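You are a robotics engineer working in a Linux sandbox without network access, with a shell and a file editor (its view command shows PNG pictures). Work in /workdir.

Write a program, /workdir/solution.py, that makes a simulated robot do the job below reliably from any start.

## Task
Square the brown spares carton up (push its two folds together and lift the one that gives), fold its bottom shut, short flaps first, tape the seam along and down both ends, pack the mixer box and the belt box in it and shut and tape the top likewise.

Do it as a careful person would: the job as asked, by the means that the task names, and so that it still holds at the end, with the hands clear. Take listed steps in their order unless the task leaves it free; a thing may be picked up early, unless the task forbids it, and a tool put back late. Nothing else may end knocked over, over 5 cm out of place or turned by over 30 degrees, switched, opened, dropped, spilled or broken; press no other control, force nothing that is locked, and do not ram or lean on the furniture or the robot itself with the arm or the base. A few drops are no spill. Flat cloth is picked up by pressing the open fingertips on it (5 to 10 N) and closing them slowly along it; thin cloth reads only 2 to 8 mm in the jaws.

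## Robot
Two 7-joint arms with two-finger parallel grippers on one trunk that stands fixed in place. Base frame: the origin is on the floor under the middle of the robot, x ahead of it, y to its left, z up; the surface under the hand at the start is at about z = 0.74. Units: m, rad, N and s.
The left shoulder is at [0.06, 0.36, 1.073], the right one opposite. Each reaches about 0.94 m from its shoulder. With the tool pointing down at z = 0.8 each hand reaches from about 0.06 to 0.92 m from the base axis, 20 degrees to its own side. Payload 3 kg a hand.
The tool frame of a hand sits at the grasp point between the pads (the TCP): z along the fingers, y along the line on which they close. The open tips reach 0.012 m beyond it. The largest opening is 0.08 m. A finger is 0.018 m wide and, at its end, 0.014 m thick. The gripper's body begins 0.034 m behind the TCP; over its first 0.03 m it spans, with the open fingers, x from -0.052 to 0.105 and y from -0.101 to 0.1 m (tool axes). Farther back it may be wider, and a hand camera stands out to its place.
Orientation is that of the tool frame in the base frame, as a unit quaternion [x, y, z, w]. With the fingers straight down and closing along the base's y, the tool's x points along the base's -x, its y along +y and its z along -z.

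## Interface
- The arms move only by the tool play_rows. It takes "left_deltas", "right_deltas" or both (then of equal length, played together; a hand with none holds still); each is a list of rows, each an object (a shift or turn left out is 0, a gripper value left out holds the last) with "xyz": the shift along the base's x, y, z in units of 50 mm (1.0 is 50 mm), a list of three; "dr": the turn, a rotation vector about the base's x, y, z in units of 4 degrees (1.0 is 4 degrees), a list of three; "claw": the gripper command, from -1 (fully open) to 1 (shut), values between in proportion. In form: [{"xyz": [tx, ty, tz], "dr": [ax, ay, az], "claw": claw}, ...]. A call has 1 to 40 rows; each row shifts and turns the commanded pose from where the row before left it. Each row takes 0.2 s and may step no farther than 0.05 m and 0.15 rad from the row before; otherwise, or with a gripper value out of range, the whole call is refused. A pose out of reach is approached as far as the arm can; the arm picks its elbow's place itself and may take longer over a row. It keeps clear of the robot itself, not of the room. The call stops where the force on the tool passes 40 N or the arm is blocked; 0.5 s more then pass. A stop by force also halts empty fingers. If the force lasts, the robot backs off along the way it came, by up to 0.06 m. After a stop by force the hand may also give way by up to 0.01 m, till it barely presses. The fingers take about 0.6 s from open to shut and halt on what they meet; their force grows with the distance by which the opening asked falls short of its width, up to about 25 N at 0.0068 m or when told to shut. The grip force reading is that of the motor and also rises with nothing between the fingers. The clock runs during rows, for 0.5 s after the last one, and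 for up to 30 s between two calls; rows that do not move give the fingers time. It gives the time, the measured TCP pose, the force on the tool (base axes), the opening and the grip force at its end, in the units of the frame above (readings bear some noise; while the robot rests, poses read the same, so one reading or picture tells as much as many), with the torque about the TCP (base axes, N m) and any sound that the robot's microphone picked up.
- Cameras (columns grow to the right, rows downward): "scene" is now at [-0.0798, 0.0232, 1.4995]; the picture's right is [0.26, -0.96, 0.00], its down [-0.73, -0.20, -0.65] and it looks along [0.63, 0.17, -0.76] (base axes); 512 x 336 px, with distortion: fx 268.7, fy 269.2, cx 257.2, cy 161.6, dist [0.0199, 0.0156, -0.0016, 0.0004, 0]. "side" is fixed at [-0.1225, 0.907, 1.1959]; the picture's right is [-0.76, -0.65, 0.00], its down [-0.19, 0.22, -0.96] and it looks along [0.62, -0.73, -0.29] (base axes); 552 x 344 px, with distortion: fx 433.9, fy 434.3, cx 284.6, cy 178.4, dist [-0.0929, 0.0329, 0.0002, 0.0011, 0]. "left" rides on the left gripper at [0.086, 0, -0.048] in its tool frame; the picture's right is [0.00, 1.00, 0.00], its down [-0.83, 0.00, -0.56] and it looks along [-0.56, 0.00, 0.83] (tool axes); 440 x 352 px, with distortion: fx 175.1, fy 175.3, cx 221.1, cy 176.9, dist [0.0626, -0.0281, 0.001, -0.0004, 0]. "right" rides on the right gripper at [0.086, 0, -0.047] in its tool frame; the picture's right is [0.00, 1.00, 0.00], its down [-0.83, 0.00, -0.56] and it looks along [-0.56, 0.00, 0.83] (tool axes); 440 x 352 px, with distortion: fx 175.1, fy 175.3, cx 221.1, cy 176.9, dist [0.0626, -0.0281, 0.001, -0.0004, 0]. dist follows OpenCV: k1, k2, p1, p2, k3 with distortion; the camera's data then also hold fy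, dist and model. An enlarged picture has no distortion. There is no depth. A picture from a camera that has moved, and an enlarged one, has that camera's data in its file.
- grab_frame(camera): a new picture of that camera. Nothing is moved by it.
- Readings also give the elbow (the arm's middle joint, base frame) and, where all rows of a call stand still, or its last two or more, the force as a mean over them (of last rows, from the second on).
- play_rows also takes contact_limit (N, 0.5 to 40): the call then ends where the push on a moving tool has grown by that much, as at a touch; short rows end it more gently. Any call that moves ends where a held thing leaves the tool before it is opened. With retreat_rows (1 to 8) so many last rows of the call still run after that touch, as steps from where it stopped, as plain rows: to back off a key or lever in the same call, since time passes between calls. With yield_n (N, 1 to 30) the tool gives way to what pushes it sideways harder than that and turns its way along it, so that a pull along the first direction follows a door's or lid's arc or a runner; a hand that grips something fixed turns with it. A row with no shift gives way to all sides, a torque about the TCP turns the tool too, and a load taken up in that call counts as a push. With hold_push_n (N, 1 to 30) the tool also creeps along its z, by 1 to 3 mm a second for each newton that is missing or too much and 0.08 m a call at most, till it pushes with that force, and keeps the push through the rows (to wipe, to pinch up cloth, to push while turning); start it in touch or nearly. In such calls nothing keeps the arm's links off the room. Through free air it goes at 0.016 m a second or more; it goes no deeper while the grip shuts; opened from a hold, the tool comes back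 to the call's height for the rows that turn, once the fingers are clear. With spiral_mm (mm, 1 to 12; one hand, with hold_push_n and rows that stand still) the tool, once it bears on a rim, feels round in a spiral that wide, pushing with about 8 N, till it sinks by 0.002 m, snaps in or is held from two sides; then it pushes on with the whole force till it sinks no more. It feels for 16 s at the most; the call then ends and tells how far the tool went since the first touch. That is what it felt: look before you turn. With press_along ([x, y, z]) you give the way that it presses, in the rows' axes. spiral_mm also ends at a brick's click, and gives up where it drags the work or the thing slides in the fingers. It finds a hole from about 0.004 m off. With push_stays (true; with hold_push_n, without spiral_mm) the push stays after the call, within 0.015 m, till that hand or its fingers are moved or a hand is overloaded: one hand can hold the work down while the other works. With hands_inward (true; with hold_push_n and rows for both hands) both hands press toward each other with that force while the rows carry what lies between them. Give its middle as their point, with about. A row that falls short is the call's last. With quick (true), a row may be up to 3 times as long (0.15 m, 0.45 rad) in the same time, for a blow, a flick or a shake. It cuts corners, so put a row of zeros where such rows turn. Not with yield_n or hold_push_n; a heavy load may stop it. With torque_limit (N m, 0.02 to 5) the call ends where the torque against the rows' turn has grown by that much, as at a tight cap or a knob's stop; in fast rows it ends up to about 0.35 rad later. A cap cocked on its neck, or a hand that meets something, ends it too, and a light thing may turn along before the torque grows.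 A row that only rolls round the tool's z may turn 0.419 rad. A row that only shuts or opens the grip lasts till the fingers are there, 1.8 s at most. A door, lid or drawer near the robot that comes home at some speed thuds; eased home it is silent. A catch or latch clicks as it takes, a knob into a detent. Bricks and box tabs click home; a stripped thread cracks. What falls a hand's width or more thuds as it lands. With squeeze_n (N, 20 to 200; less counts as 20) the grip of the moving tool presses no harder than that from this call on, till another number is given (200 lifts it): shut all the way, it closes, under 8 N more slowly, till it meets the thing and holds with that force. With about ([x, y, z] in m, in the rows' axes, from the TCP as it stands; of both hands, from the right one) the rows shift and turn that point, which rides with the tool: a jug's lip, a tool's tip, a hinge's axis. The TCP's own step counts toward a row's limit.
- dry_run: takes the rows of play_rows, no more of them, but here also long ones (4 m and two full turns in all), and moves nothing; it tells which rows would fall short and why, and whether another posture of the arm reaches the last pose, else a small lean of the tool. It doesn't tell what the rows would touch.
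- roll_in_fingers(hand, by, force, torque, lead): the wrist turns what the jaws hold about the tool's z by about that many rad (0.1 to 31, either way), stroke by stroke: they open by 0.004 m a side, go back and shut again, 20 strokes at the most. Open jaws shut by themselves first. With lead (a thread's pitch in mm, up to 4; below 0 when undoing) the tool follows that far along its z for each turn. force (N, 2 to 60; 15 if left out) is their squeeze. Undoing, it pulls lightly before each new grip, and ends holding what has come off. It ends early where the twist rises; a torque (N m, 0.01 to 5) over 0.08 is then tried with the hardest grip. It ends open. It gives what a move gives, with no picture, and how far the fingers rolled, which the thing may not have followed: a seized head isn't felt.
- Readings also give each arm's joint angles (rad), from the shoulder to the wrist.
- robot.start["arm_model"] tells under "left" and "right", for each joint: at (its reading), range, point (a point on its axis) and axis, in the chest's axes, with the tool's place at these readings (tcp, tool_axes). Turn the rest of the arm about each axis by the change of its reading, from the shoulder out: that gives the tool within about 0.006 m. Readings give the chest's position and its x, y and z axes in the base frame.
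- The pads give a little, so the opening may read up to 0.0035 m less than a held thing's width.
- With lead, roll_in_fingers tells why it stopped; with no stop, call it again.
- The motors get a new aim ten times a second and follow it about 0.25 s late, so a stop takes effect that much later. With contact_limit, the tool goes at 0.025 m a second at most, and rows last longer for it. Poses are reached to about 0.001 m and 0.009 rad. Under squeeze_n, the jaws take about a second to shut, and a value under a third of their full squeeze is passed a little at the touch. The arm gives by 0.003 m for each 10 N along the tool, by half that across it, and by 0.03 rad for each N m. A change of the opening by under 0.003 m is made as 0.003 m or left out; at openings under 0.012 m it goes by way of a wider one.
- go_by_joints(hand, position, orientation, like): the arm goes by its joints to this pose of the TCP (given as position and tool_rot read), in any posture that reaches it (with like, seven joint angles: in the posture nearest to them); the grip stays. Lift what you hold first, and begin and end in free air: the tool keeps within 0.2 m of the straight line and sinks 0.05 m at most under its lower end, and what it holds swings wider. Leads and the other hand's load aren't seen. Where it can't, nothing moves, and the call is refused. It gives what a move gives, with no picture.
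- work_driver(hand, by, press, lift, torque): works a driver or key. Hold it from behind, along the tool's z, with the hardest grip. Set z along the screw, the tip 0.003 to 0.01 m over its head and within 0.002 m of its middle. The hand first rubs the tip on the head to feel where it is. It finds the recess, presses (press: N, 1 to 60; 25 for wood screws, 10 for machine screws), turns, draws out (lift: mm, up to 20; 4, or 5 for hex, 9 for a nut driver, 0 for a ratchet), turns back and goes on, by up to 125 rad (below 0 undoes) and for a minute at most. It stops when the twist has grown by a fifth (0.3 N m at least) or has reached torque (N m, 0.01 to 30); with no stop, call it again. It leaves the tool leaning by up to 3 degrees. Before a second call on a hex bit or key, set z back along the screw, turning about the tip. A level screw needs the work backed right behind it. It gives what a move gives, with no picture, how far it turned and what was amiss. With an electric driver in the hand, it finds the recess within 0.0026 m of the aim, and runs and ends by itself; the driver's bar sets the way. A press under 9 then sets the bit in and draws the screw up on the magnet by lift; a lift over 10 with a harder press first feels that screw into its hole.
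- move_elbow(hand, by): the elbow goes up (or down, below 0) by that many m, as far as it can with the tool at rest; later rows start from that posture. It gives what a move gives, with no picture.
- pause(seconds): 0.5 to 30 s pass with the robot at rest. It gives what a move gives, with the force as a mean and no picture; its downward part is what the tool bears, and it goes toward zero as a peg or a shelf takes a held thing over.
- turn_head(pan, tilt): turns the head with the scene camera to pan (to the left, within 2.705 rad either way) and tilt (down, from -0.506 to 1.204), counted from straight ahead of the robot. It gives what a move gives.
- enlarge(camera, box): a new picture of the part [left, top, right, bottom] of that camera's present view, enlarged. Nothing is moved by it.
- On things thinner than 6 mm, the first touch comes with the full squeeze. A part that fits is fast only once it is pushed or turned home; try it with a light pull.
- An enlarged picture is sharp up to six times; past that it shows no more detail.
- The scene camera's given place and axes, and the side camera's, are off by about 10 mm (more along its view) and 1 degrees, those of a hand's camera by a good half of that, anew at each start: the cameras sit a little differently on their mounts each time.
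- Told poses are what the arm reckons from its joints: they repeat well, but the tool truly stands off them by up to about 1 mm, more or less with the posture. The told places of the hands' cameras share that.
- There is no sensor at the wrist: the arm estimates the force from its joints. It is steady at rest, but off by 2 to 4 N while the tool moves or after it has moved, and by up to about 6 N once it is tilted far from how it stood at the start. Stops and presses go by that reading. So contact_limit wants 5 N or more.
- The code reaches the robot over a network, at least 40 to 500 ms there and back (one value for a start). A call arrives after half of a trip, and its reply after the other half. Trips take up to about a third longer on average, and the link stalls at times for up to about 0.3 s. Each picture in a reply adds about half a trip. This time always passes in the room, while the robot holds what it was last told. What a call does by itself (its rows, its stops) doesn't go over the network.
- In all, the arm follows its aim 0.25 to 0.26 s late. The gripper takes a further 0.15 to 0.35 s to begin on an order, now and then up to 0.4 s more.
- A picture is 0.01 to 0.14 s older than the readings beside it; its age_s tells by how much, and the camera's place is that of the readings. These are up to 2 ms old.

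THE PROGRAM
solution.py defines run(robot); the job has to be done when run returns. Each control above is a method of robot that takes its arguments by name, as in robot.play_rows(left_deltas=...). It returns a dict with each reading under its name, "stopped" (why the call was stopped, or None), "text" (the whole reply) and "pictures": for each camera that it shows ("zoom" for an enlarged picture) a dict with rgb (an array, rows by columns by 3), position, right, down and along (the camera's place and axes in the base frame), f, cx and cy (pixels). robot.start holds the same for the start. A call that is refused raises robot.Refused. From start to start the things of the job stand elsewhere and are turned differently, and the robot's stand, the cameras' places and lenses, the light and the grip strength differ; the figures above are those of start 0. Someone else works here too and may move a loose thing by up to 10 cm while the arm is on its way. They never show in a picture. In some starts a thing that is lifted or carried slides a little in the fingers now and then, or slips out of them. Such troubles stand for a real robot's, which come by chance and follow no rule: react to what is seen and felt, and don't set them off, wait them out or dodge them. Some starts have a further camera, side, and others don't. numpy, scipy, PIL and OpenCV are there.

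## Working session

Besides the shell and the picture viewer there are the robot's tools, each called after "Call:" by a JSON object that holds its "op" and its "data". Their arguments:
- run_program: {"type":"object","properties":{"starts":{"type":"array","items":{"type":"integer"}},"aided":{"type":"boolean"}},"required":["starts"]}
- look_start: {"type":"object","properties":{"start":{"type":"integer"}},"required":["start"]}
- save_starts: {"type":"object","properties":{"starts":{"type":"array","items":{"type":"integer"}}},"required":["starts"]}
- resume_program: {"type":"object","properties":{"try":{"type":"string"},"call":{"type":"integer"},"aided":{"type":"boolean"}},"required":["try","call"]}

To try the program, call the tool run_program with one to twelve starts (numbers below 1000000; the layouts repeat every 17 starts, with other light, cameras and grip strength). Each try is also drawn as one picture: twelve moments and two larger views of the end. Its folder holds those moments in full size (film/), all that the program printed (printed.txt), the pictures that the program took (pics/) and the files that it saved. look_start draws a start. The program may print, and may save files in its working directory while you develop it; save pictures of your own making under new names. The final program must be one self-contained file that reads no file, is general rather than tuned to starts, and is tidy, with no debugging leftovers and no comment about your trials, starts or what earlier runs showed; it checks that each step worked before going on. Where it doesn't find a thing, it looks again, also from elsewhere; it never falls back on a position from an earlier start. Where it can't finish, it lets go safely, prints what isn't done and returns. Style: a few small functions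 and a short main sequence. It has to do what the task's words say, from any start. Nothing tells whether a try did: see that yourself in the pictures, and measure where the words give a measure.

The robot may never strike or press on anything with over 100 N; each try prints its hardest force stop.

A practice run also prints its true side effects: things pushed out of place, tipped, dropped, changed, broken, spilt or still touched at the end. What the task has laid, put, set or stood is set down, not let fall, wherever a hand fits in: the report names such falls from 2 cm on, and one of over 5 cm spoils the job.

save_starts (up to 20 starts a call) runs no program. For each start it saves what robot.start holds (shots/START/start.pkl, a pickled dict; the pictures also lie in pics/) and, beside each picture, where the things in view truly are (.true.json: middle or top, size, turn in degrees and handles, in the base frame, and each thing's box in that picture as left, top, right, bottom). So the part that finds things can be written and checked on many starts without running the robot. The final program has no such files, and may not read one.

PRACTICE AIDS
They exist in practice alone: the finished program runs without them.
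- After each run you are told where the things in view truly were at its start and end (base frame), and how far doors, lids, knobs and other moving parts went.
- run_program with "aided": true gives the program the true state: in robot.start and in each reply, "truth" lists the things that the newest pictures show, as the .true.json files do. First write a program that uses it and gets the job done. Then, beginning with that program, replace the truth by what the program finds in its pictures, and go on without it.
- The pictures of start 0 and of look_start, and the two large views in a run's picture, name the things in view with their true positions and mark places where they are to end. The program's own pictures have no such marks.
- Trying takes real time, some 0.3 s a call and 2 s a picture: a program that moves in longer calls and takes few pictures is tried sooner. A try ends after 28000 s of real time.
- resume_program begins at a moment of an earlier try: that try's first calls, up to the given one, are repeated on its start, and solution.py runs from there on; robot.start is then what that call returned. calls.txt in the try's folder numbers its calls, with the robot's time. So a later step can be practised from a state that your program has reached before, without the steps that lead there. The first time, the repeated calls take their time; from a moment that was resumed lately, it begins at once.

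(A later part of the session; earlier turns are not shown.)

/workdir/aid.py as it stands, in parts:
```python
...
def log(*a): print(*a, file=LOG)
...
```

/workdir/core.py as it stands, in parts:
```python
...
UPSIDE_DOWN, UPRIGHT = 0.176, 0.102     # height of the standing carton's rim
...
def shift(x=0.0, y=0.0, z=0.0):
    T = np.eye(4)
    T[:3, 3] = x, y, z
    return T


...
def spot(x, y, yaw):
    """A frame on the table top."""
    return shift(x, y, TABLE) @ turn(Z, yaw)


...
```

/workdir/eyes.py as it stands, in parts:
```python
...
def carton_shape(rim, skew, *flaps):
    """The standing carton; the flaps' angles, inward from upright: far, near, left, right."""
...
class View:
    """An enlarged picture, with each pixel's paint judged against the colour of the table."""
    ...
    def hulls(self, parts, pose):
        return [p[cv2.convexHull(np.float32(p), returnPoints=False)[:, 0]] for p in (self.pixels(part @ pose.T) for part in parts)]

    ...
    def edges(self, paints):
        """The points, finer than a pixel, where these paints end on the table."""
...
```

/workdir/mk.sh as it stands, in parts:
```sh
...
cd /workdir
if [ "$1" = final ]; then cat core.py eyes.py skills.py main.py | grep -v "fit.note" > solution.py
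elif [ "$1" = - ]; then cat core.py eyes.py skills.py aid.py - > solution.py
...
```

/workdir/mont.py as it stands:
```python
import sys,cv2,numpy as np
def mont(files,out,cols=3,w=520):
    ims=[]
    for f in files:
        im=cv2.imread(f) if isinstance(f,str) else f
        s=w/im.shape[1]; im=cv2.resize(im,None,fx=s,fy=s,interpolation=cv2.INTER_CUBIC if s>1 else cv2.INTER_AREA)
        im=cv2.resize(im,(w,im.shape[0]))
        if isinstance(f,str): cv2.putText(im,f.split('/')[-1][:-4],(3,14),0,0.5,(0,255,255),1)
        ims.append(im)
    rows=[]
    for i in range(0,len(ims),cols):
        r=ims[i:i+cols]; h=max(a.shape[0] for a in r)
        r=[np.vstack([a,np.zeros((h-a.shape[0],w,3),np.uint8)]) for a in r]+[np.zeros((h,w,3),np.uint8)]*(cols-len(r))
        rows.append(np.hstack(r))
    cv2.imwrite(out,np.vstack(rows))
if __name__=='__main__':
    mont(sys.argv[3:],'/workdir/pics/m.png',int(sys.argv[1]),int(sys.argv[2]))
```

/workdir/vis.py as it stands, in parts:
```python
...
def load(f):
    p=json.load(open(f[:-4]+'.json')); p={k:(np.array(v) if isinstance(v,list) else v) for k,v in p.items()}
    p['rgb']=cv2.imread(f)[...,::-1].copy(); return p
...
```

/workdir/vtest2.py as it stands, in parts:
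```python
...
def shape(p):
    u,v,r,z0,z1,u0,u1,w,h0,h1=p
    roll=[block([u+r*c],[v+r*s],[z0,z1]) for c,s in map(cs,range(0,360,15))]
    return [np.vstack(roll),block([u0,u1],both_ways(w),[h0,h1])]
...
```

Call:
{"op": "run_program", "data": {"starts": [1], "aided": true}}

```text
start 1: the program ran to its end; ended at 465 s after 228 calls; force stops 0; side effects: none; picture: runs/049_start1/film.png
truly, at the start (base frame, m): brown spares carton middle [0.585, -0.035, 0.742], turned -90.0 degrees; mixer box middle [0.559, 0.243, 0.759], turned 63.0 degrees; brown spares carton inside top [0.54, -0.035, 0.818], turned -90.0 degrees; belt box middle [0.736, 0.246, 0.757], turned 80.0 degrees; brown spares carton back wall middle [0.585, -0.185, 0.751], turned to 178.0 degrees (shut 90.0, open 0.0); brown spares carton back top flap middle [0.674, -0.185, 0.751], turned to 0.0 degrees (shut 90.0, open 0.0); brown spares carton right wall middle [0.585, -0.22, 0.744], turned to 2.0 degrees (shut 90.0, open 0.0); brown spares carton right top flap middle [0.67, -0.22, 0.744], turned to -0.0 degrees (shut 90.0, open 0.0); brown spares carton back bottom flap middle [0.496, -0.185, 0.751], turned to 0.0 degrees (shut 90.0, open 0.0); brown spares carton front top flap middle [0.674, -0.035, 0.742], turned to 0.0 degrees (shut 90.0, open 0.0); brown spares carton left wall middle [0.585, 0.0, 0.748], turned to 2.0 degrees (shut 90.0, open 0.0); brown spares carton right bottom flap middle [0.5, -0.22, 0.744], turned to -0.0 degrees (shut 90.0, open 0.0); brown spares carton left top flap middle [0.67, 0.0, 0.748], turned to 0.0 degrees (shut 90.0, open 0.0); brown spares carton front bottom flap middle [0.496, -0.035, 0.742], turned to 0.0 degrees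 (shut 90.0, open 0.0); brown spares carton left bottom flap middle [0.5, 0.0, 0.748], turned to 0.0 degrees (shut 90.0, open 0.0); red tape gun middle [0.619, -0.436, 0.769], turned 10.0 degrees
truly, at the end (base frame, m): brown spares carton middle [0.558, -0.175, 0.866], turned 5.0 degrees; mixer box middle [0.559, 0.243, 0.759], turned 63.0 degrees; brown spares carton inside top [0.552, -0.099, 0.911], turned 5.0 degrees; belt box middle [0.736, 0.246, 0.757], turned 80.0 degrees; brown spares carton front bottom flap middle [0.558, -0.175, 0.955], turned to 0.8 degrees (shut 90.0, open 0.0); brown spares carton back bottom flap middle [0.572, -0.022, 0.955], turned to 0.1 degrees (shut 90.0, open 0.0); brown spares carton back wall middle [0.572, -0.022, 0.866], turned to 100.0 degrees (shut 90.0, open 0.0); red tape gun middle [0.622, -0.437, 0.769], turned 10.0 degrees; brown spares carton left bottom flap middle [0.453, -0.107, 0.951], turned to -0.0 degrees (shut 90.0, open 0.0); brown spares carton right bottom flap middle [0.676, -0.09, 0.951], turned to 0.1 degrees (shut 90.0, open 0.0); brown spares carton left wall middle [0.453, -0.107, 0.866], turned to 80.0 degrees (shut 90.0, open 0.0); brown spares carton front top flap middle [0.558, -0.175, 0.778], turned to 1.1 degrees (shut 90.0, open 0.0); brown spares carton back top flap middle [0.572, -0.022, 0.778], turned to 0.0 degrees (shut 90.0, open 0.0); brown spares carton right wall middle [0.676, -0.09, 0.866], turned to 80.0 degrees (shut 90.0, open 0.0)
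truly, parts that move: brown spares carton back wall turns from 90 (shut) to 0 (open) degrees: 178 at the start, 46.9 to 178 on the way, 100 at the end; brown spares carton back top flap turns from 90 (shut) to 0 (open) degrees: 0 at the start, 0 to 0 on the way, 0 at the end; brown spares carton right wall turns from 90 (shut) to 0 (open) degrees: 2 at the start, 2 to 133.1 on the way, 80 at the end; brown spares carton right top flap turns from 90 (shut) to 0 (open) degrees: -0 at the start, -0 to -0 on the way, -0 at the end; brown spares carton back bottom flap turns from 90 (shut) to 0 (open) degrees: 0 at the start, -2 to 0.3 on the way, 0.1 at the end; brown spares carton front top flap turns from 90 (shut) to 0 (open) degrees: 0 at the start, 0 to 1.1 on the way, 1.1 at the end; brown spares carton left wall turns from 90 (shut) to 0 (open) degrees: 2 at the start, 2 to 133.1 on the way, 80 at the end; brown spares carton right bottom flap turns from 90 (shut) to 0 (open) degrees: -0 at the start, -0 to 0.1 on the way, 0.1 at the end
Trouble: the carton is not where it was
Trouble: the carton is not where it was
Trouble: the carton is not where it was
Trouble: the carton is not where it was
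Trouble: the carton is not as it should be
Trouble: the carton is not as it should be
Trouble: the carton is not as it should be
Not done (the carton is not as it should be): tape the bottom; lay it on its end; stand it upright; spread the long flaps; pack the mixer box; pack the belt box; fold the top's short flaps; fold the top's long flaps; turn the carton for taping; tape the top.
```

```bash
cd /workdir; grep -v "   pic" runs/049_start1/log.txt | cut -c1-230 | head -130
```

```text
1 park:173  t4 L[0.499 0.24  1.092] F[0 1 1] g79.9 R[ 0.501 -0.439  1.092] F[0 0 0] g79.9  | lw=2 [0.585, -0.035, 0.742] y-90 t0  
2 park:176 go_by_joints t5  | lw=2 [0.585, -0.035, 0.742] y-90 t0  
3 look:399 turn_head t6  | lw=2 [0.585, -0.035, 0.742] y-90 t0  
7 look_round:409  t13 L[0.591 0.026 1.022] F[-1 -1  1] g79.9 R[ 0.591 -0.234  1.022] F[1 0 0] g79.9  | lw=2 [0.585, -0.035, 0.742] y-90 t0  
10 look_round:409  t18 L[0.521 0.045 0.972] F[ 0 -1  0] g79.9 R[ 0.52  -0.254  0.972] F[1 0 0] g79.9  | lw=2 [0.585, -0.035, 0.742] y-90 t0  
13 park:173  t21 L[0.499 0.241 1.092] F[-1  2  0] g79.9 R[ 0.498 -0.44   1.092] F[0 0 0] g79.9  | lw=2 [0.585, -0.035, 0.742] y-90 t0  
14 park:176 go_by_joints t23  | lw=2 [0.585, -0.035, 0.742] y-90 t0  
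      fit flat carton lrlrs OK [ 0.585 -0.11 ] 90.0 [] (1300, 0.85, 0.007) err(0.3 -0.2 -0.0) 
      FIXES {'scene': [0.01495, 0.0096, -0.01211, 0.00704, -0.00952, 0.02862], 'left': [-0.00406, 0.00086, 0.00545, 0.01518, 0.00134, 0.00941], 'right': [0.0049, 0.00368, -0.00192, -0.00836, 0.01149, 0.00648]}
      fit flat carton lrlrs OK [ 0.584 -0.11 ] -89.8 [] (1496, 0.98, 0.002) err(0.3 -0.6 0.2) 
      FIXES {'scene': [0.00555, 0.01014, -0.01236, 0.00711, 0.00064, 0.00643], 'left': [-0.00303, 0.00057, 0.00166, 0.01045, -0.00431, 0.00169], 'right': [0.00398, 0.00378, 0.00213, -0.00178, 0.01001, -0.00185]}
      fit flat carton s OK [ 0.584 -0.11 ] -89.8 [] (482, 0.99, 0.004) err(0.3 -0.6 0.2) 
      fit tape gun s OK [ 0.53 -0.47] 10.5 [] (211, 0.96, 0.001) err(0.1 -0.5 0.5) 
      fit mixer box s OK [0.56  0.244] 63.0 [] (263, 1.0, 0.008) err(1.3 -0.4 0.0) 
      fit belt box s OK [0.738 0.248] 79.5 [] (278, 1.0, 0.036) err(2.0 -1.6 -0.5) 
      fit belt box s OK [0.738 0.248] 79.6 [] (275, 1.0, 0.033) err(2.0 -1.8 -0.4) 
      fit mixer box s OK [0.56  0.244] 63.0 [] (263, 1.0, 0.01) err(1.2 -0.4 0.0) 
27 drag_flat:518  t37 L[0.585 0.01  0.812] F[-1  0  2] g60.1 R[ 0.583 -0.23   0.812] F[1 1 0] g60.1  | lw=2 [0.585, -0.035, 0.742] y-90 t0  
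      fit flat carton s OK [ 0.585 -0.11 ] -89.6 [] (332, 0.99, 0.003) err(0.2 0.1 0.4) 
29 drag_flat:520  t39 L[0.584 0.01  0.77 ] F[0 1 1] g60.1 R[ 0.583 -0.23   0.771] F[ 1 -1 -1] g60.1  | lw=2 [0.585, -0.035, 0.742] y-90 t0  
30 drag_flat:521  t41 L[0.585 0.01  0.761] F[-4  3 12] g60.1 R[ 0.584 -0.23   0.764] F[-5 -2 16] g60.2  | lw=2 [0.585, -0.035, 0.742] y-90 t0  
31 drag_flat:522  t44 L[ 0.554 -0.009  0.761] F[5 4 8] g59.6 R[ 0.552 -0.248  0.765] F[ 7  1 16] g59.4  | lw=2 [0.554, -0.054, 0.742] y-90 t0  
32 drag_flat:523  t46 L[ 0.551 -0.01   0.852] F[-1  1  1] g60.1 R[ 0.547 -0.25   0.852] F[ 0 -1  0] g60.1  | lw=2 [0.554, -0.054, 0.742] y-90 t0  
33 park:173  t50 L[0.501 0.24  1.092] F[0 1 1] g60.1 R[ 0.498 -0.44   1.092] F[ 0  0 -1] g60.1  | lw=2 [0.554, -0.054, 0.742] y-90 t0  
34 park:176 go_by_joints t51  | lw=2 [0.554, -0.054, 0.742] y-90 t0  
37 look_round:409  t56 L[0.553 0.002 1.021] F[1 1 2] g60.1 R[ 0.552 -0.257  1.022] F[-1  0  1] g60.1  | lw=2 [0.554, -0.054, 0.742] y-90 t0  
40 look_round:409  t61 L[0.483 0.022 0.972] F[0 1 2] g60.1 R[ 0.481 -0.278  0.973] F[ 2 -1  2] g60.1  | lw=2 [0.554, -0.054, 0.742] y-90 t0  
43 park:173  t65 L[0.499 0.24  1.093] F[0 0 1] g60.1 R[ 0.498 -0.44   1.093] F[2 0 0] g60.1  | lw=2 [0.554, -0.054, 0.742] y-90 t0  
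44 park:176 go_by_joints t66  | lw=2 [0.554, -0.054, 0.742] y-90 t0  
      fit flat carton lrlrs OK [ 0.553 -0.129] -90.1 [] (1468, 0.91, 0.002) err(0.2 -1.4 -0.1) 
      FIXES {'scene': [0.00466, 0.00956, -0.01309, 0.00631, 0.00101, 0.00579], 'left': [-0.00417, 0.00145, 0.00029, 0.01354, -0.00059, 0.00286], 'right': [0.00466, 0.00349, 0.00161, -0.0026, 0.00912, -0.00304]}
      fit flat carton lrlrs OK [ 0.553 -0.129] -90.1 [] (1466, 0.9, 0.002) err(0.2 -1.4 -0.1) 
      FIXES {'scene': [0.00472, 0.00953, -0.01308, 0.00629, 0.00095, 0.0058], 'left': [-0.00417, 0.00145, 0.00029, 0.01354, -0.0006, 0.00287], 'right': [0.00466, 0.00349, 0.00161, -0.00261, 0.00911, -0.00304]}
      fit flat carton s OK [ 0.553 -0.129] -90.1 [] (474, 0.78, 0.006) err(0.2 -1.4 -0.1) 
===== square_up after call 45 PLACES {'carton': [0.555, -0.11, -10.0]}
46 square_up:565  t72 L[0.553 0.076 0.803] F[0 1 1] g60.1 R[ 0.55  -0.334  0.801] F[0 0 0] g60.1  | lw=2 [0.554, -0.054, 0.742] y-90 t0  
      fit flat carton s OK [ 0.553 -0.129] -90.1 [] (441, 0.78, 0.006) err(0.2 -1.3 -0.1) 
48 square_up:567  t74 L[0.553 0.076 0.77 ] F[0 0 2] g60.1 R[ 0.551 -0.334  0.771] F[0 0 0] g60.1  | lw=2 [0.554, -0.054, 0.742] y-90 t0  
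49 square_up:568  t77 L[0.555 0.065 0.754] F[-4 30  8] g60.3 R[ 0.55  -0.323  0.754] F[  1 -31   3] g60.1  | lw=2 [0.555, -0.054, 0.742] y-91 t0  
50 square_up:570  t83 L[0.553 0.064 0.753] F[0 6 2] g60.1 R[ 0.551 -0.279  0.858] F[ 0 -4  1] g60.1  | lw=47 [0.555, -0.057, 0.742] y-90 t0  
51 square_up:572  t89 L[0.554 0.108 0.755] F[ 1 10  4] g60.1 R[ 0.551 -0.169  0.905] F[ 1 -6  9] g60.1  | lw=91 [0.555, -0.058, 0.742] y-90 t0  
52 square_up:574  t92 L[0.553 0.254 0.902] F[-1  0 -1] g60.1  | lw=93 [0.555, -0.058, 0.742] y-90 t0  
53 square_up:575  t96 R[ 0.55  -0.069  0.862] F[0 2 2] g60.1  | lw=133 [0.555, -0.053, 0.742] y-90 t0  
54 square_up:576 pause t112  | lw=133 [0.555, -0.053, 0.742] y-90 t0  
55 square_up:578  t118 R[ 0.55  -0.216  0.986] F[ 2  3 -1] g60.1  | lw=89 [0.556, -0.053, 0.742] y-90 t0  
56 park:173  t122 L[0.5   0.238 1.092] F[0 0 0] g60.1 R[ 0.498 -0.439  1.092] F[0 0 0] g60.1  | lw=89 [0.556, -0.053, 0.742] y-90 t0  
57 park:176 go_by_joints t124  | lw=89 [0.556, -0.053, 0.742] y-90 t0  
58 park:176 go_by_joints t126  | lw=89 [0.556, -0.053, 0.742] y-90 t0  
61 look_round:409  t132 L[0.643 0.109 1.102] F[0 1 0] g60.1 R[ 0.561 -0.226  1.102] F[ 0 -1  0] g60.1  | lw=89 [0.556, -0.053, 0.742] y-90 t0  
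64 park:173  t138 L[0.5   0.24  1.092] F[0 0 1] g60.1 R[ 0.5   -0.44   1.092] F[1 1 0] g60.1  | lw=89 [0.556, -0.053, 0.742] y-90 t0  
65 park:176 go_by_joints t139  | lw=89 [0.556, -0.053, 0.742] y-90 t0  
      fit squared carton slr OK [ 0.555 -0.052] -90.2 [1] (542, 0.91, 0.005) err(-1.3 -0.7 -0.2) 
===== swing_up after call 65 PLACES {'carton': [0.555, -0.11, -10.0]}
66 swing_up:586  t144 L[ 0.402 -0.051  0.894] F[0 0 3] g50.0  | lw=89 [0.556, -0.053, 0.742] y-90 t0  
      fit squared carton s OK [ 0.559 -0.055] -90.5 [0] (235, 0.91, 0.001) err(1.8 3.1 -0.5) 
68 swing_up:588  t146 L[ 0.446 -0.051  0.894] F[-2  1  1] g50.0  | lw=89 [0.556, -0.053, 0.742] y-90 t0  
69 grip:154  t148 L[ 0.446 -0.051  0.895] F[0 1 0] g3.1  | lw=89 [0.556, -0.053, 0.742] y-90 t0  
70 swing_up:595  t155 L[ 0.569 -0.035  0.991] F[ 1 -1 -1] g3.1  | Bb=-2 lw=86 [0.536, -0.182, 0.876] y-10 t88  
71 set_down:161  t157 L[ 0.569 -0.034  0.976] F[0 1 2] g3.1  | lw=86 [0.534, -0.184, 0.867] y-10 t90 STOP stopped in row 1 (left hand): the force on the tool changed by as much as was asked; the commanded pose now lies on the row'
72 set_down:164  t159 L[ 0.569 -0.035  0.976] F[-1  2  2] g49.6  | lw=86 [0.534, -0.184, 0.866] y-10 t90  
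73 swing_up:597  t160 L[ 0.568 -0.035  1.071] F[1 0 0] g49.6  | lw=86 [0.534, -0.184, 0.866] y-10 t90  
74 park:173  t163 L[0.5   0.239 1.091] F[ 0 -1  0] g49.6 R[ 0.5   -0.441  1.092] F[ 1  0 -2] g60.1  | lw=86 [0.534, -0.184, 0.866] y-10 t90  
75 park:176 go_by_joints t168  | lw=86 [0.534, -0.184, 0.866] y-10 t90  
78 look_round:409  t174 L[0.653 0.046 1.102] F[-1  1 -1] g49.6 R[ 0.573 -0.288  1.103] F[ 0 -1  0] g60.1  | lw=86 [0.534, -0.184, 0.866] y-10 t90  
81 park:173  t179 L[0.5   0.24  1.092] F[1 0 0] g49.6 R[ 0.5   -0.44   1.093] F[0 0 1] g60.1  | lw=86 [0.534, -0.184, 0.866] y-10 t90  
82 park:176 go_by_joints t180  | lw=86 [0.534, -0.184, 0.866] y-10 t90  
      fit carton slr OK [ 0.552 -0.109] -9.2 [  6 -24   0   1  -2] (355, 0.79, 0.045) err(5.2 0.3 0.8) 
===== fold_short_flaps after call 82 PLACES {'carton': [0.555, -0.11, -10.0]}
83 fold_short_flaps:660  t185 L[ 0.371 -0.08   1.028] F[0 2 1] g79.7 R[ 0.733 -0.139  1.028] F[0 0 0] g79.9  | lw=86 [0.534, -0.184, 0.866] y-10 t90  
      fit carton s NO [ 0.511 -0.101] -9.9 [-10   0   0   0  -3] (160, 0.8, 0.102) err(-37.1 0.8 0.1) 
# 84 Trouble: the carton is not where it was
85 draw_back:185  t187 L[ 0.371 -0.081  1.028] F[1 2 2] g74.6  | lw=86 [0.534, -0.184, 0.866] y-10 t90  
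86 draw_back:186  t189 L[ 0.361 -0.079  1.076] F[1 0 1] g74.6  | lw=86 [0.534, -0.184, 0.866] y-10 t90  
87 draw_back:185  t190 R[ 0.733 -0.14   1.028] F[-1  0  0] g75.0  | lw=86 [0.534, -0.184, 0.866] y-10 t90  
88 draw_back:186  t192 R[ 0.744 -0.141  1.077] F[ 0  0 -1] g75.0  | lw=86 [0.534, -0.184, 0.866] y-10 t90  
89 park:173  t196 L[0.501 0.241 1.092] F[ 0 -1  2] g74.6 R[ 0.5   -0.439  1.093] F[0 0 0] g75.0  | lw=86 [0.534, -0.184, 0.866] y-10 t90  
90 park:176 go_by_joints t197  | lw=86 [0.534, -0.184, 0.866] y-10 t90  
93 look_round:409  t203 L[0.712 0.036 1.102] F[0 0 0] g74.6 R[ 0.632 -0.296  1.103] F[-1  0 -1] g75.0  | lw=86 [0.534, -0.184, 0.866] y-10 t90  
96 park:173  t209 L[0.501 0.24  1.092] F[0 0 1] g74.6 R[ 0.5   -0.439  1.092] F[ 1  0 -1] g75.0  | lw=86 [0.534, -0.184, 0.866] y-10 t90  
97 park:176 go_by_joints t210  | lw=86 [0.534, -0.184, 0.866] y-10 t90  
      fit carton slr OK [ 0.552 -0.11 ] -9.1 [ 4 88 88  0 -2] (345, 0.92, 0.003) err(4.7 -0.2 0.9) 
===== fold_long_flaps after call 97 PLACES {'carton': [0.555, -0.11, -10.0]}
98 fold_long_flaps:673  t214 L[0.572 0.022 1.069] F[-1  2  1] g59.6 R[ 0.531 -0.24   1.069] F[ 0 -2  0] g60.1  | lw=86 [0.534, -0.184, 0.866] y-10 t90  
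      fit carton s NO [ 0.511 -0.101] -9.4 [-9 88 88  2 -4] (183, 0.68, 0.14) err(-37.0 1.5 0.6) 
# 99 Trouble: the carton is not where it was
100 draw_back:185  t216 L[0.572 0.023 1.068] F[0 1 2] g74.6  | lw=86 [0.534, -0.184, 0.866] y-10 t90  
101 draw_back:186  t218 L[0.578 0.05  1.11 ] F[-2  0 -1] g74.6  | lw=86 [0.534, -0.184, 0.866] y-10 t90  
102 draw_back:185  t220 R[ 0.532 -0.24   1.068] F[ 0 -2  0] g75.0  | lw=86 [0.534, -0.184, 0.866] y-10 t90  
103 draw_back:186  t221 R[ 0.526 -0.267  1.11 ] F[ 2 -1  0] g75.0  | lw=86 [0.534, -0.184, 0.866] y-10 t90  
104 park:173  t225 L[0.5   0.242 1.092] F[ 0 -1  0] g74.6 R[ 0.5   -0.441  1.092] F[ 0  2 -1] g75.0  | lw=86 [0.534, -0.184, 0.866] y-10 t90  
105 park:176 go_by_joints t226  | lw=86 [0.534, -0.184, 0.866] y-10 t90  
108 look_round:409  t232 L[0.695 0.041 1.102] F[0 1 0] g74.6 R[ 0.616 -0.293  1.102] F[0 0 0] g75.0  | lw=86 [0.534, -0.184, 0.866] y-10 t90  
111 park:173  t238 L[0.5   0.24  1.092] F[1 1 0] g74.6 R[ 0.5   -0.44   1.092] F[ 1 -1  0] g75.0  | lw=86 [0.534, -0.184, 0.866] y-10 t90  
112 park:176 go_by_joints t239  | lw=86 [0.534, -0.184, 0.866] y-10 t90  
      fit carton slr OK [ 0.552 -0.109] -9.1 [ 5 88 88 47 32] (278, 0.64, 0.003) err(4.8 0.1 0.9) 
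===== shunt after call 112 PLACES {'carton': [0.555, -0.11, -10.0]}
113 shunt:629  t243 L[0.57  0.004 1.041] F[-1  2  1] g79.7 R[ 0.533 -0.224  1.042] F[ 0 -1  0] g79.9  | lw=86 [0.534, -0.184, 0.866] y-10 t90  
      fit carton s NO [ 0.512 -0.096] -1.7 [-2 88 88 26 50] (135, 0.53, 0.129) err(-36.4 6.2 8.3) 
# 114 Trouble: the carton is not where it was
115 draw_back:185  t246 L[0.57  0.005 1.042] F[-1  2  1] g74.6  | lw=86 [0.534, -0.184, 0.866] y-10 t90  
116 draw_back:186  t247 L[0.573 0.026 1.087] F[1 0 0] g74.6  | lw=86 [0.534, -0.184, 0.866] y-10 t90  
117 draw_back:185  t249 R[ 0.534 -0.225  1.042] F[ 0 -1  0] g75.0  | lw=86 [0.534, -0.184, 0.866] y-10 t90  
118 draw_back:186  t250 R[ 0.53  -0.246  1.087] F[ 0 -1 -1] g75.0  | lw=86 [0.534, -0.184, 0.866] y-10 t90  
119 park:173  t254 L[0.5   0.24  1.092] F[ 0 -1  0] g74.6 R[ 0.5   -0.441  1.092] F[ 1  1 -1] g75.0  | lw=86 [0.534, -0.184, 0.866] y-10 t90  
120 park:176 go_by_joints t255  | lw=86 [0.534, -0.184, 0.866] y-10 t90  
123 look_round:409  t261 L[0.696 0.042 1.102] F[0 1 0] g74.6 R[ 0.616 -0.293  1.103] F[ 1 -1 -1] g75.0  | lw=86 [0.534, -0.184, 0.866] y-10 t90  
126 park:173  t267 L[0.501 0.24  1.092] F[0 0 1] g74.6 R[ 0.5   -0.441  1.093] F[2 0 0] g75.0  | lw=86 [0.534, -0.184, 0.866] y-10 t90  
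127 park:176 go_by_joints t268  | lw=86 [0.534, -0.184, 0.866] y-10 t90  
      fit carton slr NO [ 0.55  -0.118] -13.2 [ 1 88 88 44 14] (233, 0.55, 0.009) err(4.3 -8.3 -3.2) 
129 look_round:409  t274 L[0.677 0.045 1.102] F[-1  0  2] g74.6 R[ 0.595 -0.291  1.103] F[ 0 -1  0] g75.0  | lw=86 [0.534, -0.184, 0.866] y-10 t90  
132 park:173  t280 L[0.5   0.24  1.092] F[ 1 -2  3] g74.6 R[ 0.499 -0.441  1.093] F[1 0 0] g75.0  | lw=86 [0.534, -0.184, 0.866] y-10 t90  
133 park:176 go_by_joints t281  | lw=86 [0.534, -0.184, 0.866] y-10 t90  
      fit carton slr OK [ 0.552 -0.109] -9.0 [ 5 88 88 50 43] (271, 0.62, 0.006) err(5.1 0.1 1.0) 
===== tape_seam after call 133 PLACES {'carton': [0.555, -0.11, -10.0]}
      fit tape gun s OK [ 0.53 -0.47] 10.6 [] (208, 0.97, 0.001) err(0.4 -0.5 0.6) 
136 pick:483  t286 R[ 0.574 -0.463  0.841] F[ 0  1 -2] g79.9  | lw=86 [0.534, -0.184, 0.866] y-10 t90  
      fit tape gun r OK [ 0.53 -0.47] 9.9 [] (237, 0.91, 0.02) err(-0.2 -0.1 -0.1) 
138 pick:485  t290 R[ 0.573 -0.463  0.768] F[0 0 0] g79.9  | lw=86 [0.534, -0.184, 0.866] y-10 t90  
139 grip:154  t292 R[ 0.573 -0.463  0.768] F[0 0 0] g21.8  | lw=86 [0.534, -0.184, 0.866] y-10 t90  
140 tape_seam:760  t294 R[ 0.573 -0.463  0.798] F[ 1  0 -5] g21.8  | lw=86 [0.534, -0.184, 0.866] y-10 t90  
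141 tape_seam:761  t296 R[ 0.573 -0.462  1.03 ] F[ 1 -1 -4] g21.8  | lw=86 [0.534, -0.184, 0.866] y-10 t90  
142 tape_seam:764  t302 R[ 0.724 -0.137  1.208] F[ 4 -1 -5] g21.8  | lw=80 [0.558, -0.175, 0.866] y5 t90  
      fit carton s NO [ 0.513 -0.092] 0.8 [ 1 88 88 46 50] (134, 0.62, 0.156) err(-38.0 10.4 -4.2) 
# 143 Trouble: the carton is not where it was
144 draw_back:185  t304 L[0.5   0.24  1.092] F[-1  0  1] g74.6  | lw=80 [0.558, -0.175, 0.866] y5 t90  
145 draw_back:186  t306 L[0.5   0.24  1.142] F[-1  1  0] g74.6  | lw=80 [0.558, -0.175, 0.866] y5 t90  
146 put_back:169  t313 R[ 0.575 -0.463  0.797] F[ 0  0 -5] g21.8  | lw=80 [0.558, -0.175, 0.866] y5 t90  
147 set_down:161  t315 R[ 0.575 -0.463  0.768] F[ 2  0 -2] g21.8  | lw=80 [0.558, -0.175, 0.866] y5 t90 STOP stopped in row 1 (right hand): the force on the tool changed by as much as was asked; the commanded pose now lies on the 
148 set_down:164  t317 R[ 0.575 -0.463  0.768] F[0 0 0] g75.0  | lw=80 [0.558, -0.175, 0.866] y5 t90  
149 draw_back:185  t318 R[ 0.575 -0.463  0.768] F[1 0 0] g75.0  | lw=80 [0.558, -0.175, 0.866] y5 t90  
```

```bash
cd /workdir && ls runs/049_start1/pics | grep zoom.png | tr '\n' ' ' | cut -c1-600; grep -o "lw=[0-9]*" runs/031_start1/printed.txt runs/036_start1/printed.txt runs/046_start1/printed.txt| uniq | tr '\n' ' '; cat > off.py <<'E'
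"""offline helpers: views of a run by call number"""
import json,re,glob,sys,ast
exec(open('core.py').read()+open('eyes.py').read()+open('skills.py').read())
from vis import load
from mont import mont
np.set_printoptions(precision=3,suppress=True,linewidth=200)
class Run:
    def __init__(s,d,fixes=None):
        s.d=glob.glob('runs/%s*'%d)[0]; s.log=open(s.d+'/log.txt').read()
        f=re.findall(r'FIXES (\{.*\})',s.log); s.fixes={k:np.array(v) for k,v in (fixes or ast.literal_eval(f[-1])).items()}
        calls=[(int(a),b) for a,b in re.findall(r'^(\d+) +pic (\w+)',s.log,re.M)][1:]
        s.pics=dict(zip([c for c,_ in calls],zip([b for _,b in calls],sorted(glob.glob(s.d+'/pics/*_zoom.png')))))
    def view(s,call):
        c,f=s.pics[call]; p=load(f); v=View(c,p,s.fixes); v.rgb=p['rgb']; return v
def draw(v,parts=None,P=None,paints=('card','tape'),k=1.5):
    im=cv2.resize(v.rgb[...,::-1],None,fx=k,fy=k).copy()
    if parts is not None:
        for h in v.hulls(parts,P): cv2.polylines(im,[np.int32((h*k+(k-1)/2)*16)],True,(0,255,0),1,cv2.LINE_AA,4)
    e=v.edges(paints); e=e[0] if isinstance(e,tuple) else e
    for q in e: cv2.circle(im,(int(q[0]*k+k/2),int(q[1]*k+k/2)),0,(0,0,255),-1)
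    return im
def pad(ims,w=660,h=530):
    out=[]
    for im in ims:
        s=min(w/im.shape[1],h/im.shape[0]); im=cv2.resize(im,None,fx=s,fy=s,interpolation=cv2.INTER_AREA); o=np.zeros((h,w,3),np.uint8); o[:im.shape[0],:im.shape[1]]=im[:h,:w]; out.append(o)
    return out
E
cat > t.py <<'E'
exec(open('off.py').read())
R=Run('049'); P=spot(0.5473,-0.1087,-10)@shift(0.0053)
S=carton_shape(UPSIDE_DOWN,4,0,0,0,0)
mont(pad([draw(R.view(c),S,P) for c in (77,79,80,84)],480,400),'pics/m.png',4,480)
E
python3 t.py && echo drawn
```

```text
006_zoom.png 007_zoom.png 010_zoom.png 011_zoom.png 013_zoom.png 014_zoom.png 018_zoom.png 019_zoom.png 021_zoom.png 022_zoom.png 023_zoom.png 024_zoom.png 025_zoom.png 026_zoom.png 027_zoom.png 029_zoom.png 030_zoom.png 031_zoom.png 034_zoom.png 043_zoom.png 044_zoom.png 047_zoom.png 048_zoom.png 050_zoom.png 051_zoom.png 055_zoom.png 058_zoom.png 076_zoom.png 077_zoom.png 080_zoom.png 081_zoom.png 086_zoom.png 097_zoom.png 098_zoom.png 100_zoom.png 101_zoom.png 106_zoom.png 114_zoom.png 115_zoom.png 118_zoom.png 119_zoom.png 124_zoom.png 132_zoom.png 133_zoom.png 135_zoom.png 136_zoom.png 14
runs/031_start1/printed.txt:lw=92 runs/031_start1/printed.txt:lw=88 runs/031_start1/printed.txt:lw=89 runs/031_start1/printed.txt:lw=90 runs/036_start1/printed.txt:lw=89 drawn
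```

View /workdir/pics/m.png

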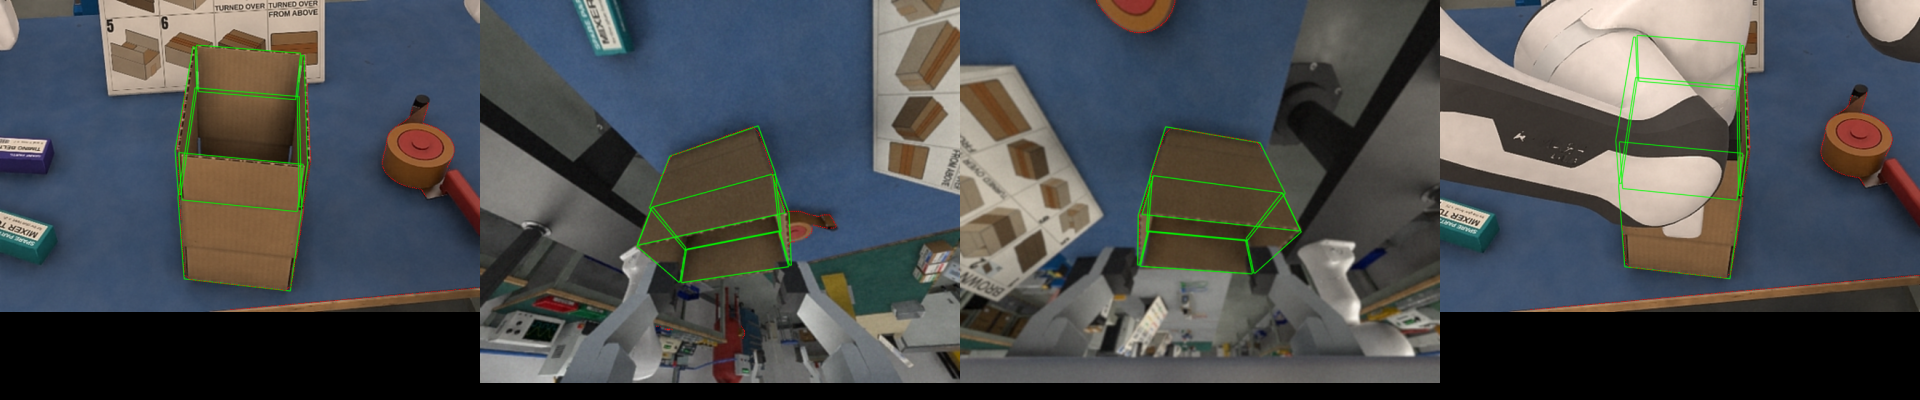

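```bash
cd /workdir && cat runs/031_start1/printed.txt | cut -c1-150; tail -12 runs/031_start1/solution.py
```

```text
  q [-0.04  0.18  0.2   2.33 -0.06  0.64 -1.36] [ 0.93  0.32 -0.44  1.96 -0.56  1.34 -0.83]
  q [-0.04  0.18  0.2   2.33 -0.06  0.64 -1.36] [ 0.48 -0.72 -0.66  2.54 -0.44  1.23  0.1 ]
at flap t84 L [0. 1. 1.] R [ 0.  0. -0.] | lw=92 [0.573, -0.035, 0.742] y-90 t0
0.0031
hang t92 L [-0.  2.  0.] R [ 0. -0. -1.] | Bb=-2 lw=88 [0.541, -0.181, 0.872] y-10 t87
down t94 L [-1.  1.  3.] R [ 0. -0. -1.] | lw=88 [0.54, -0.183, 0.867] y-10 t90
free t97 L [-1. -1. -0.] R [ 1.  0. -0.] | lw=88 [0.54, -0.183, 0.866] y-10 t90
  q [-0.04  0.44  0.83  1.64 -0.34  1.22  0.68] [ 0.48 -0.71 -0.66  2.54 -0.44  1.23  0.1 ]
  q [-0.42 -0.66  0.37  2.59  0.25  1.18 -0.22] [ 0.48 -0.71 -0.66  2.54 -0.44  1.23  0.1 ]
stood t100 L [ 1. -1.  1.] R [ 1. -1.  0.] | lw=88 [0.54, -0.183, 0.866] y-10 t90
[ 0.555 -0.107  0.74 ] -10.052544827076872
90 t110 L [-2.  2.  6.] R [ 2. -1.  7.] | lbf=86 lw=89 rbf=80 [0.531, -0.182, 0.866] y-10 t90
158 t112 L [4. 0. 6.] R [-3.  0.  3.] | lbf=141 lw=89 rbf=165 [0.531, -0.182, 0.866] y-10 t90
shorts t122 L [0. 1. 1.] R [-0.  0. -1.] | lbf=85 lw=89 rbf=98 [0.534, -0.182, 0.866] y-10 t90
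  q [-0.09  0.06  1.02  2.17 -0.27  0.81 -0.65] [ 0.77  0.62 -0.62  1.36  0.43  1.48 -1.28]
longs down t129 L [0. 4. 8.] R [-3. -6. 10.] | Bb=89 Bt=1 fbf=90 lbf=90 lw=90 rbf=98 [0.536, -0.181, 0.866] y-10 t90
longs t154 L [-0.  0. -0.] R [ 0.  1. -1.] | Bb=53 Bt=1 fbf=53 lbf=87 lw=90 rbf=98 [0.536, -0.181, 0.866] y-10 t90
  q [-0.31  0.25  0.92  1.95  0.42  0.85 -1.43] [ 0.97 -0.29 -0.71  2.4   0.45  0.77 -1.44]
  q [-0.76 -0.78  0.64  2.58  0.46  1.26 -0.41] [ 0.11 -0.59 -0.34  2.56 -0.21  1.15 -0.09]
    return spot(*(l + r)[:2] / 2, wrap(np.degrees(np.arctan2(d[1], d[0])), 180))
def t_gun():
    g = TRUTH['red tape gun']; return spot(*g['handles'][0][:2], g['yaw'])
def t_box(name):
    g = TRUTH[name]; return spot(*g['centre'][:2], g['yaw'])
def joints(arms): print('  q', np.array(arms.now['left_joint angles']).round(2), np.array(arms.now['right_joint angles']).round(2))
def run(robot):
    arms=Arms(robot); snap(arms,'side'); joints(arms)
    arms.move(right=[PARK['right']]); joints(arms)
    stand_up(arms,t_tube(),spot(0.565,-0.11,-10)); joints(arms); park(arms); joints(arms); snap(arms); say(arms,'stood'); print(t_carton()[:3,3],yaw_of(t_carton()))
    fold_short_flaps(arms,t_carton(),UPSIDE_DOWN); joints(arms)
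    fold_long_flaps(arms,t_carton(),UPSIDE_DOWN); joints(arms); park(arms); snap(arms); joints(arms)
```

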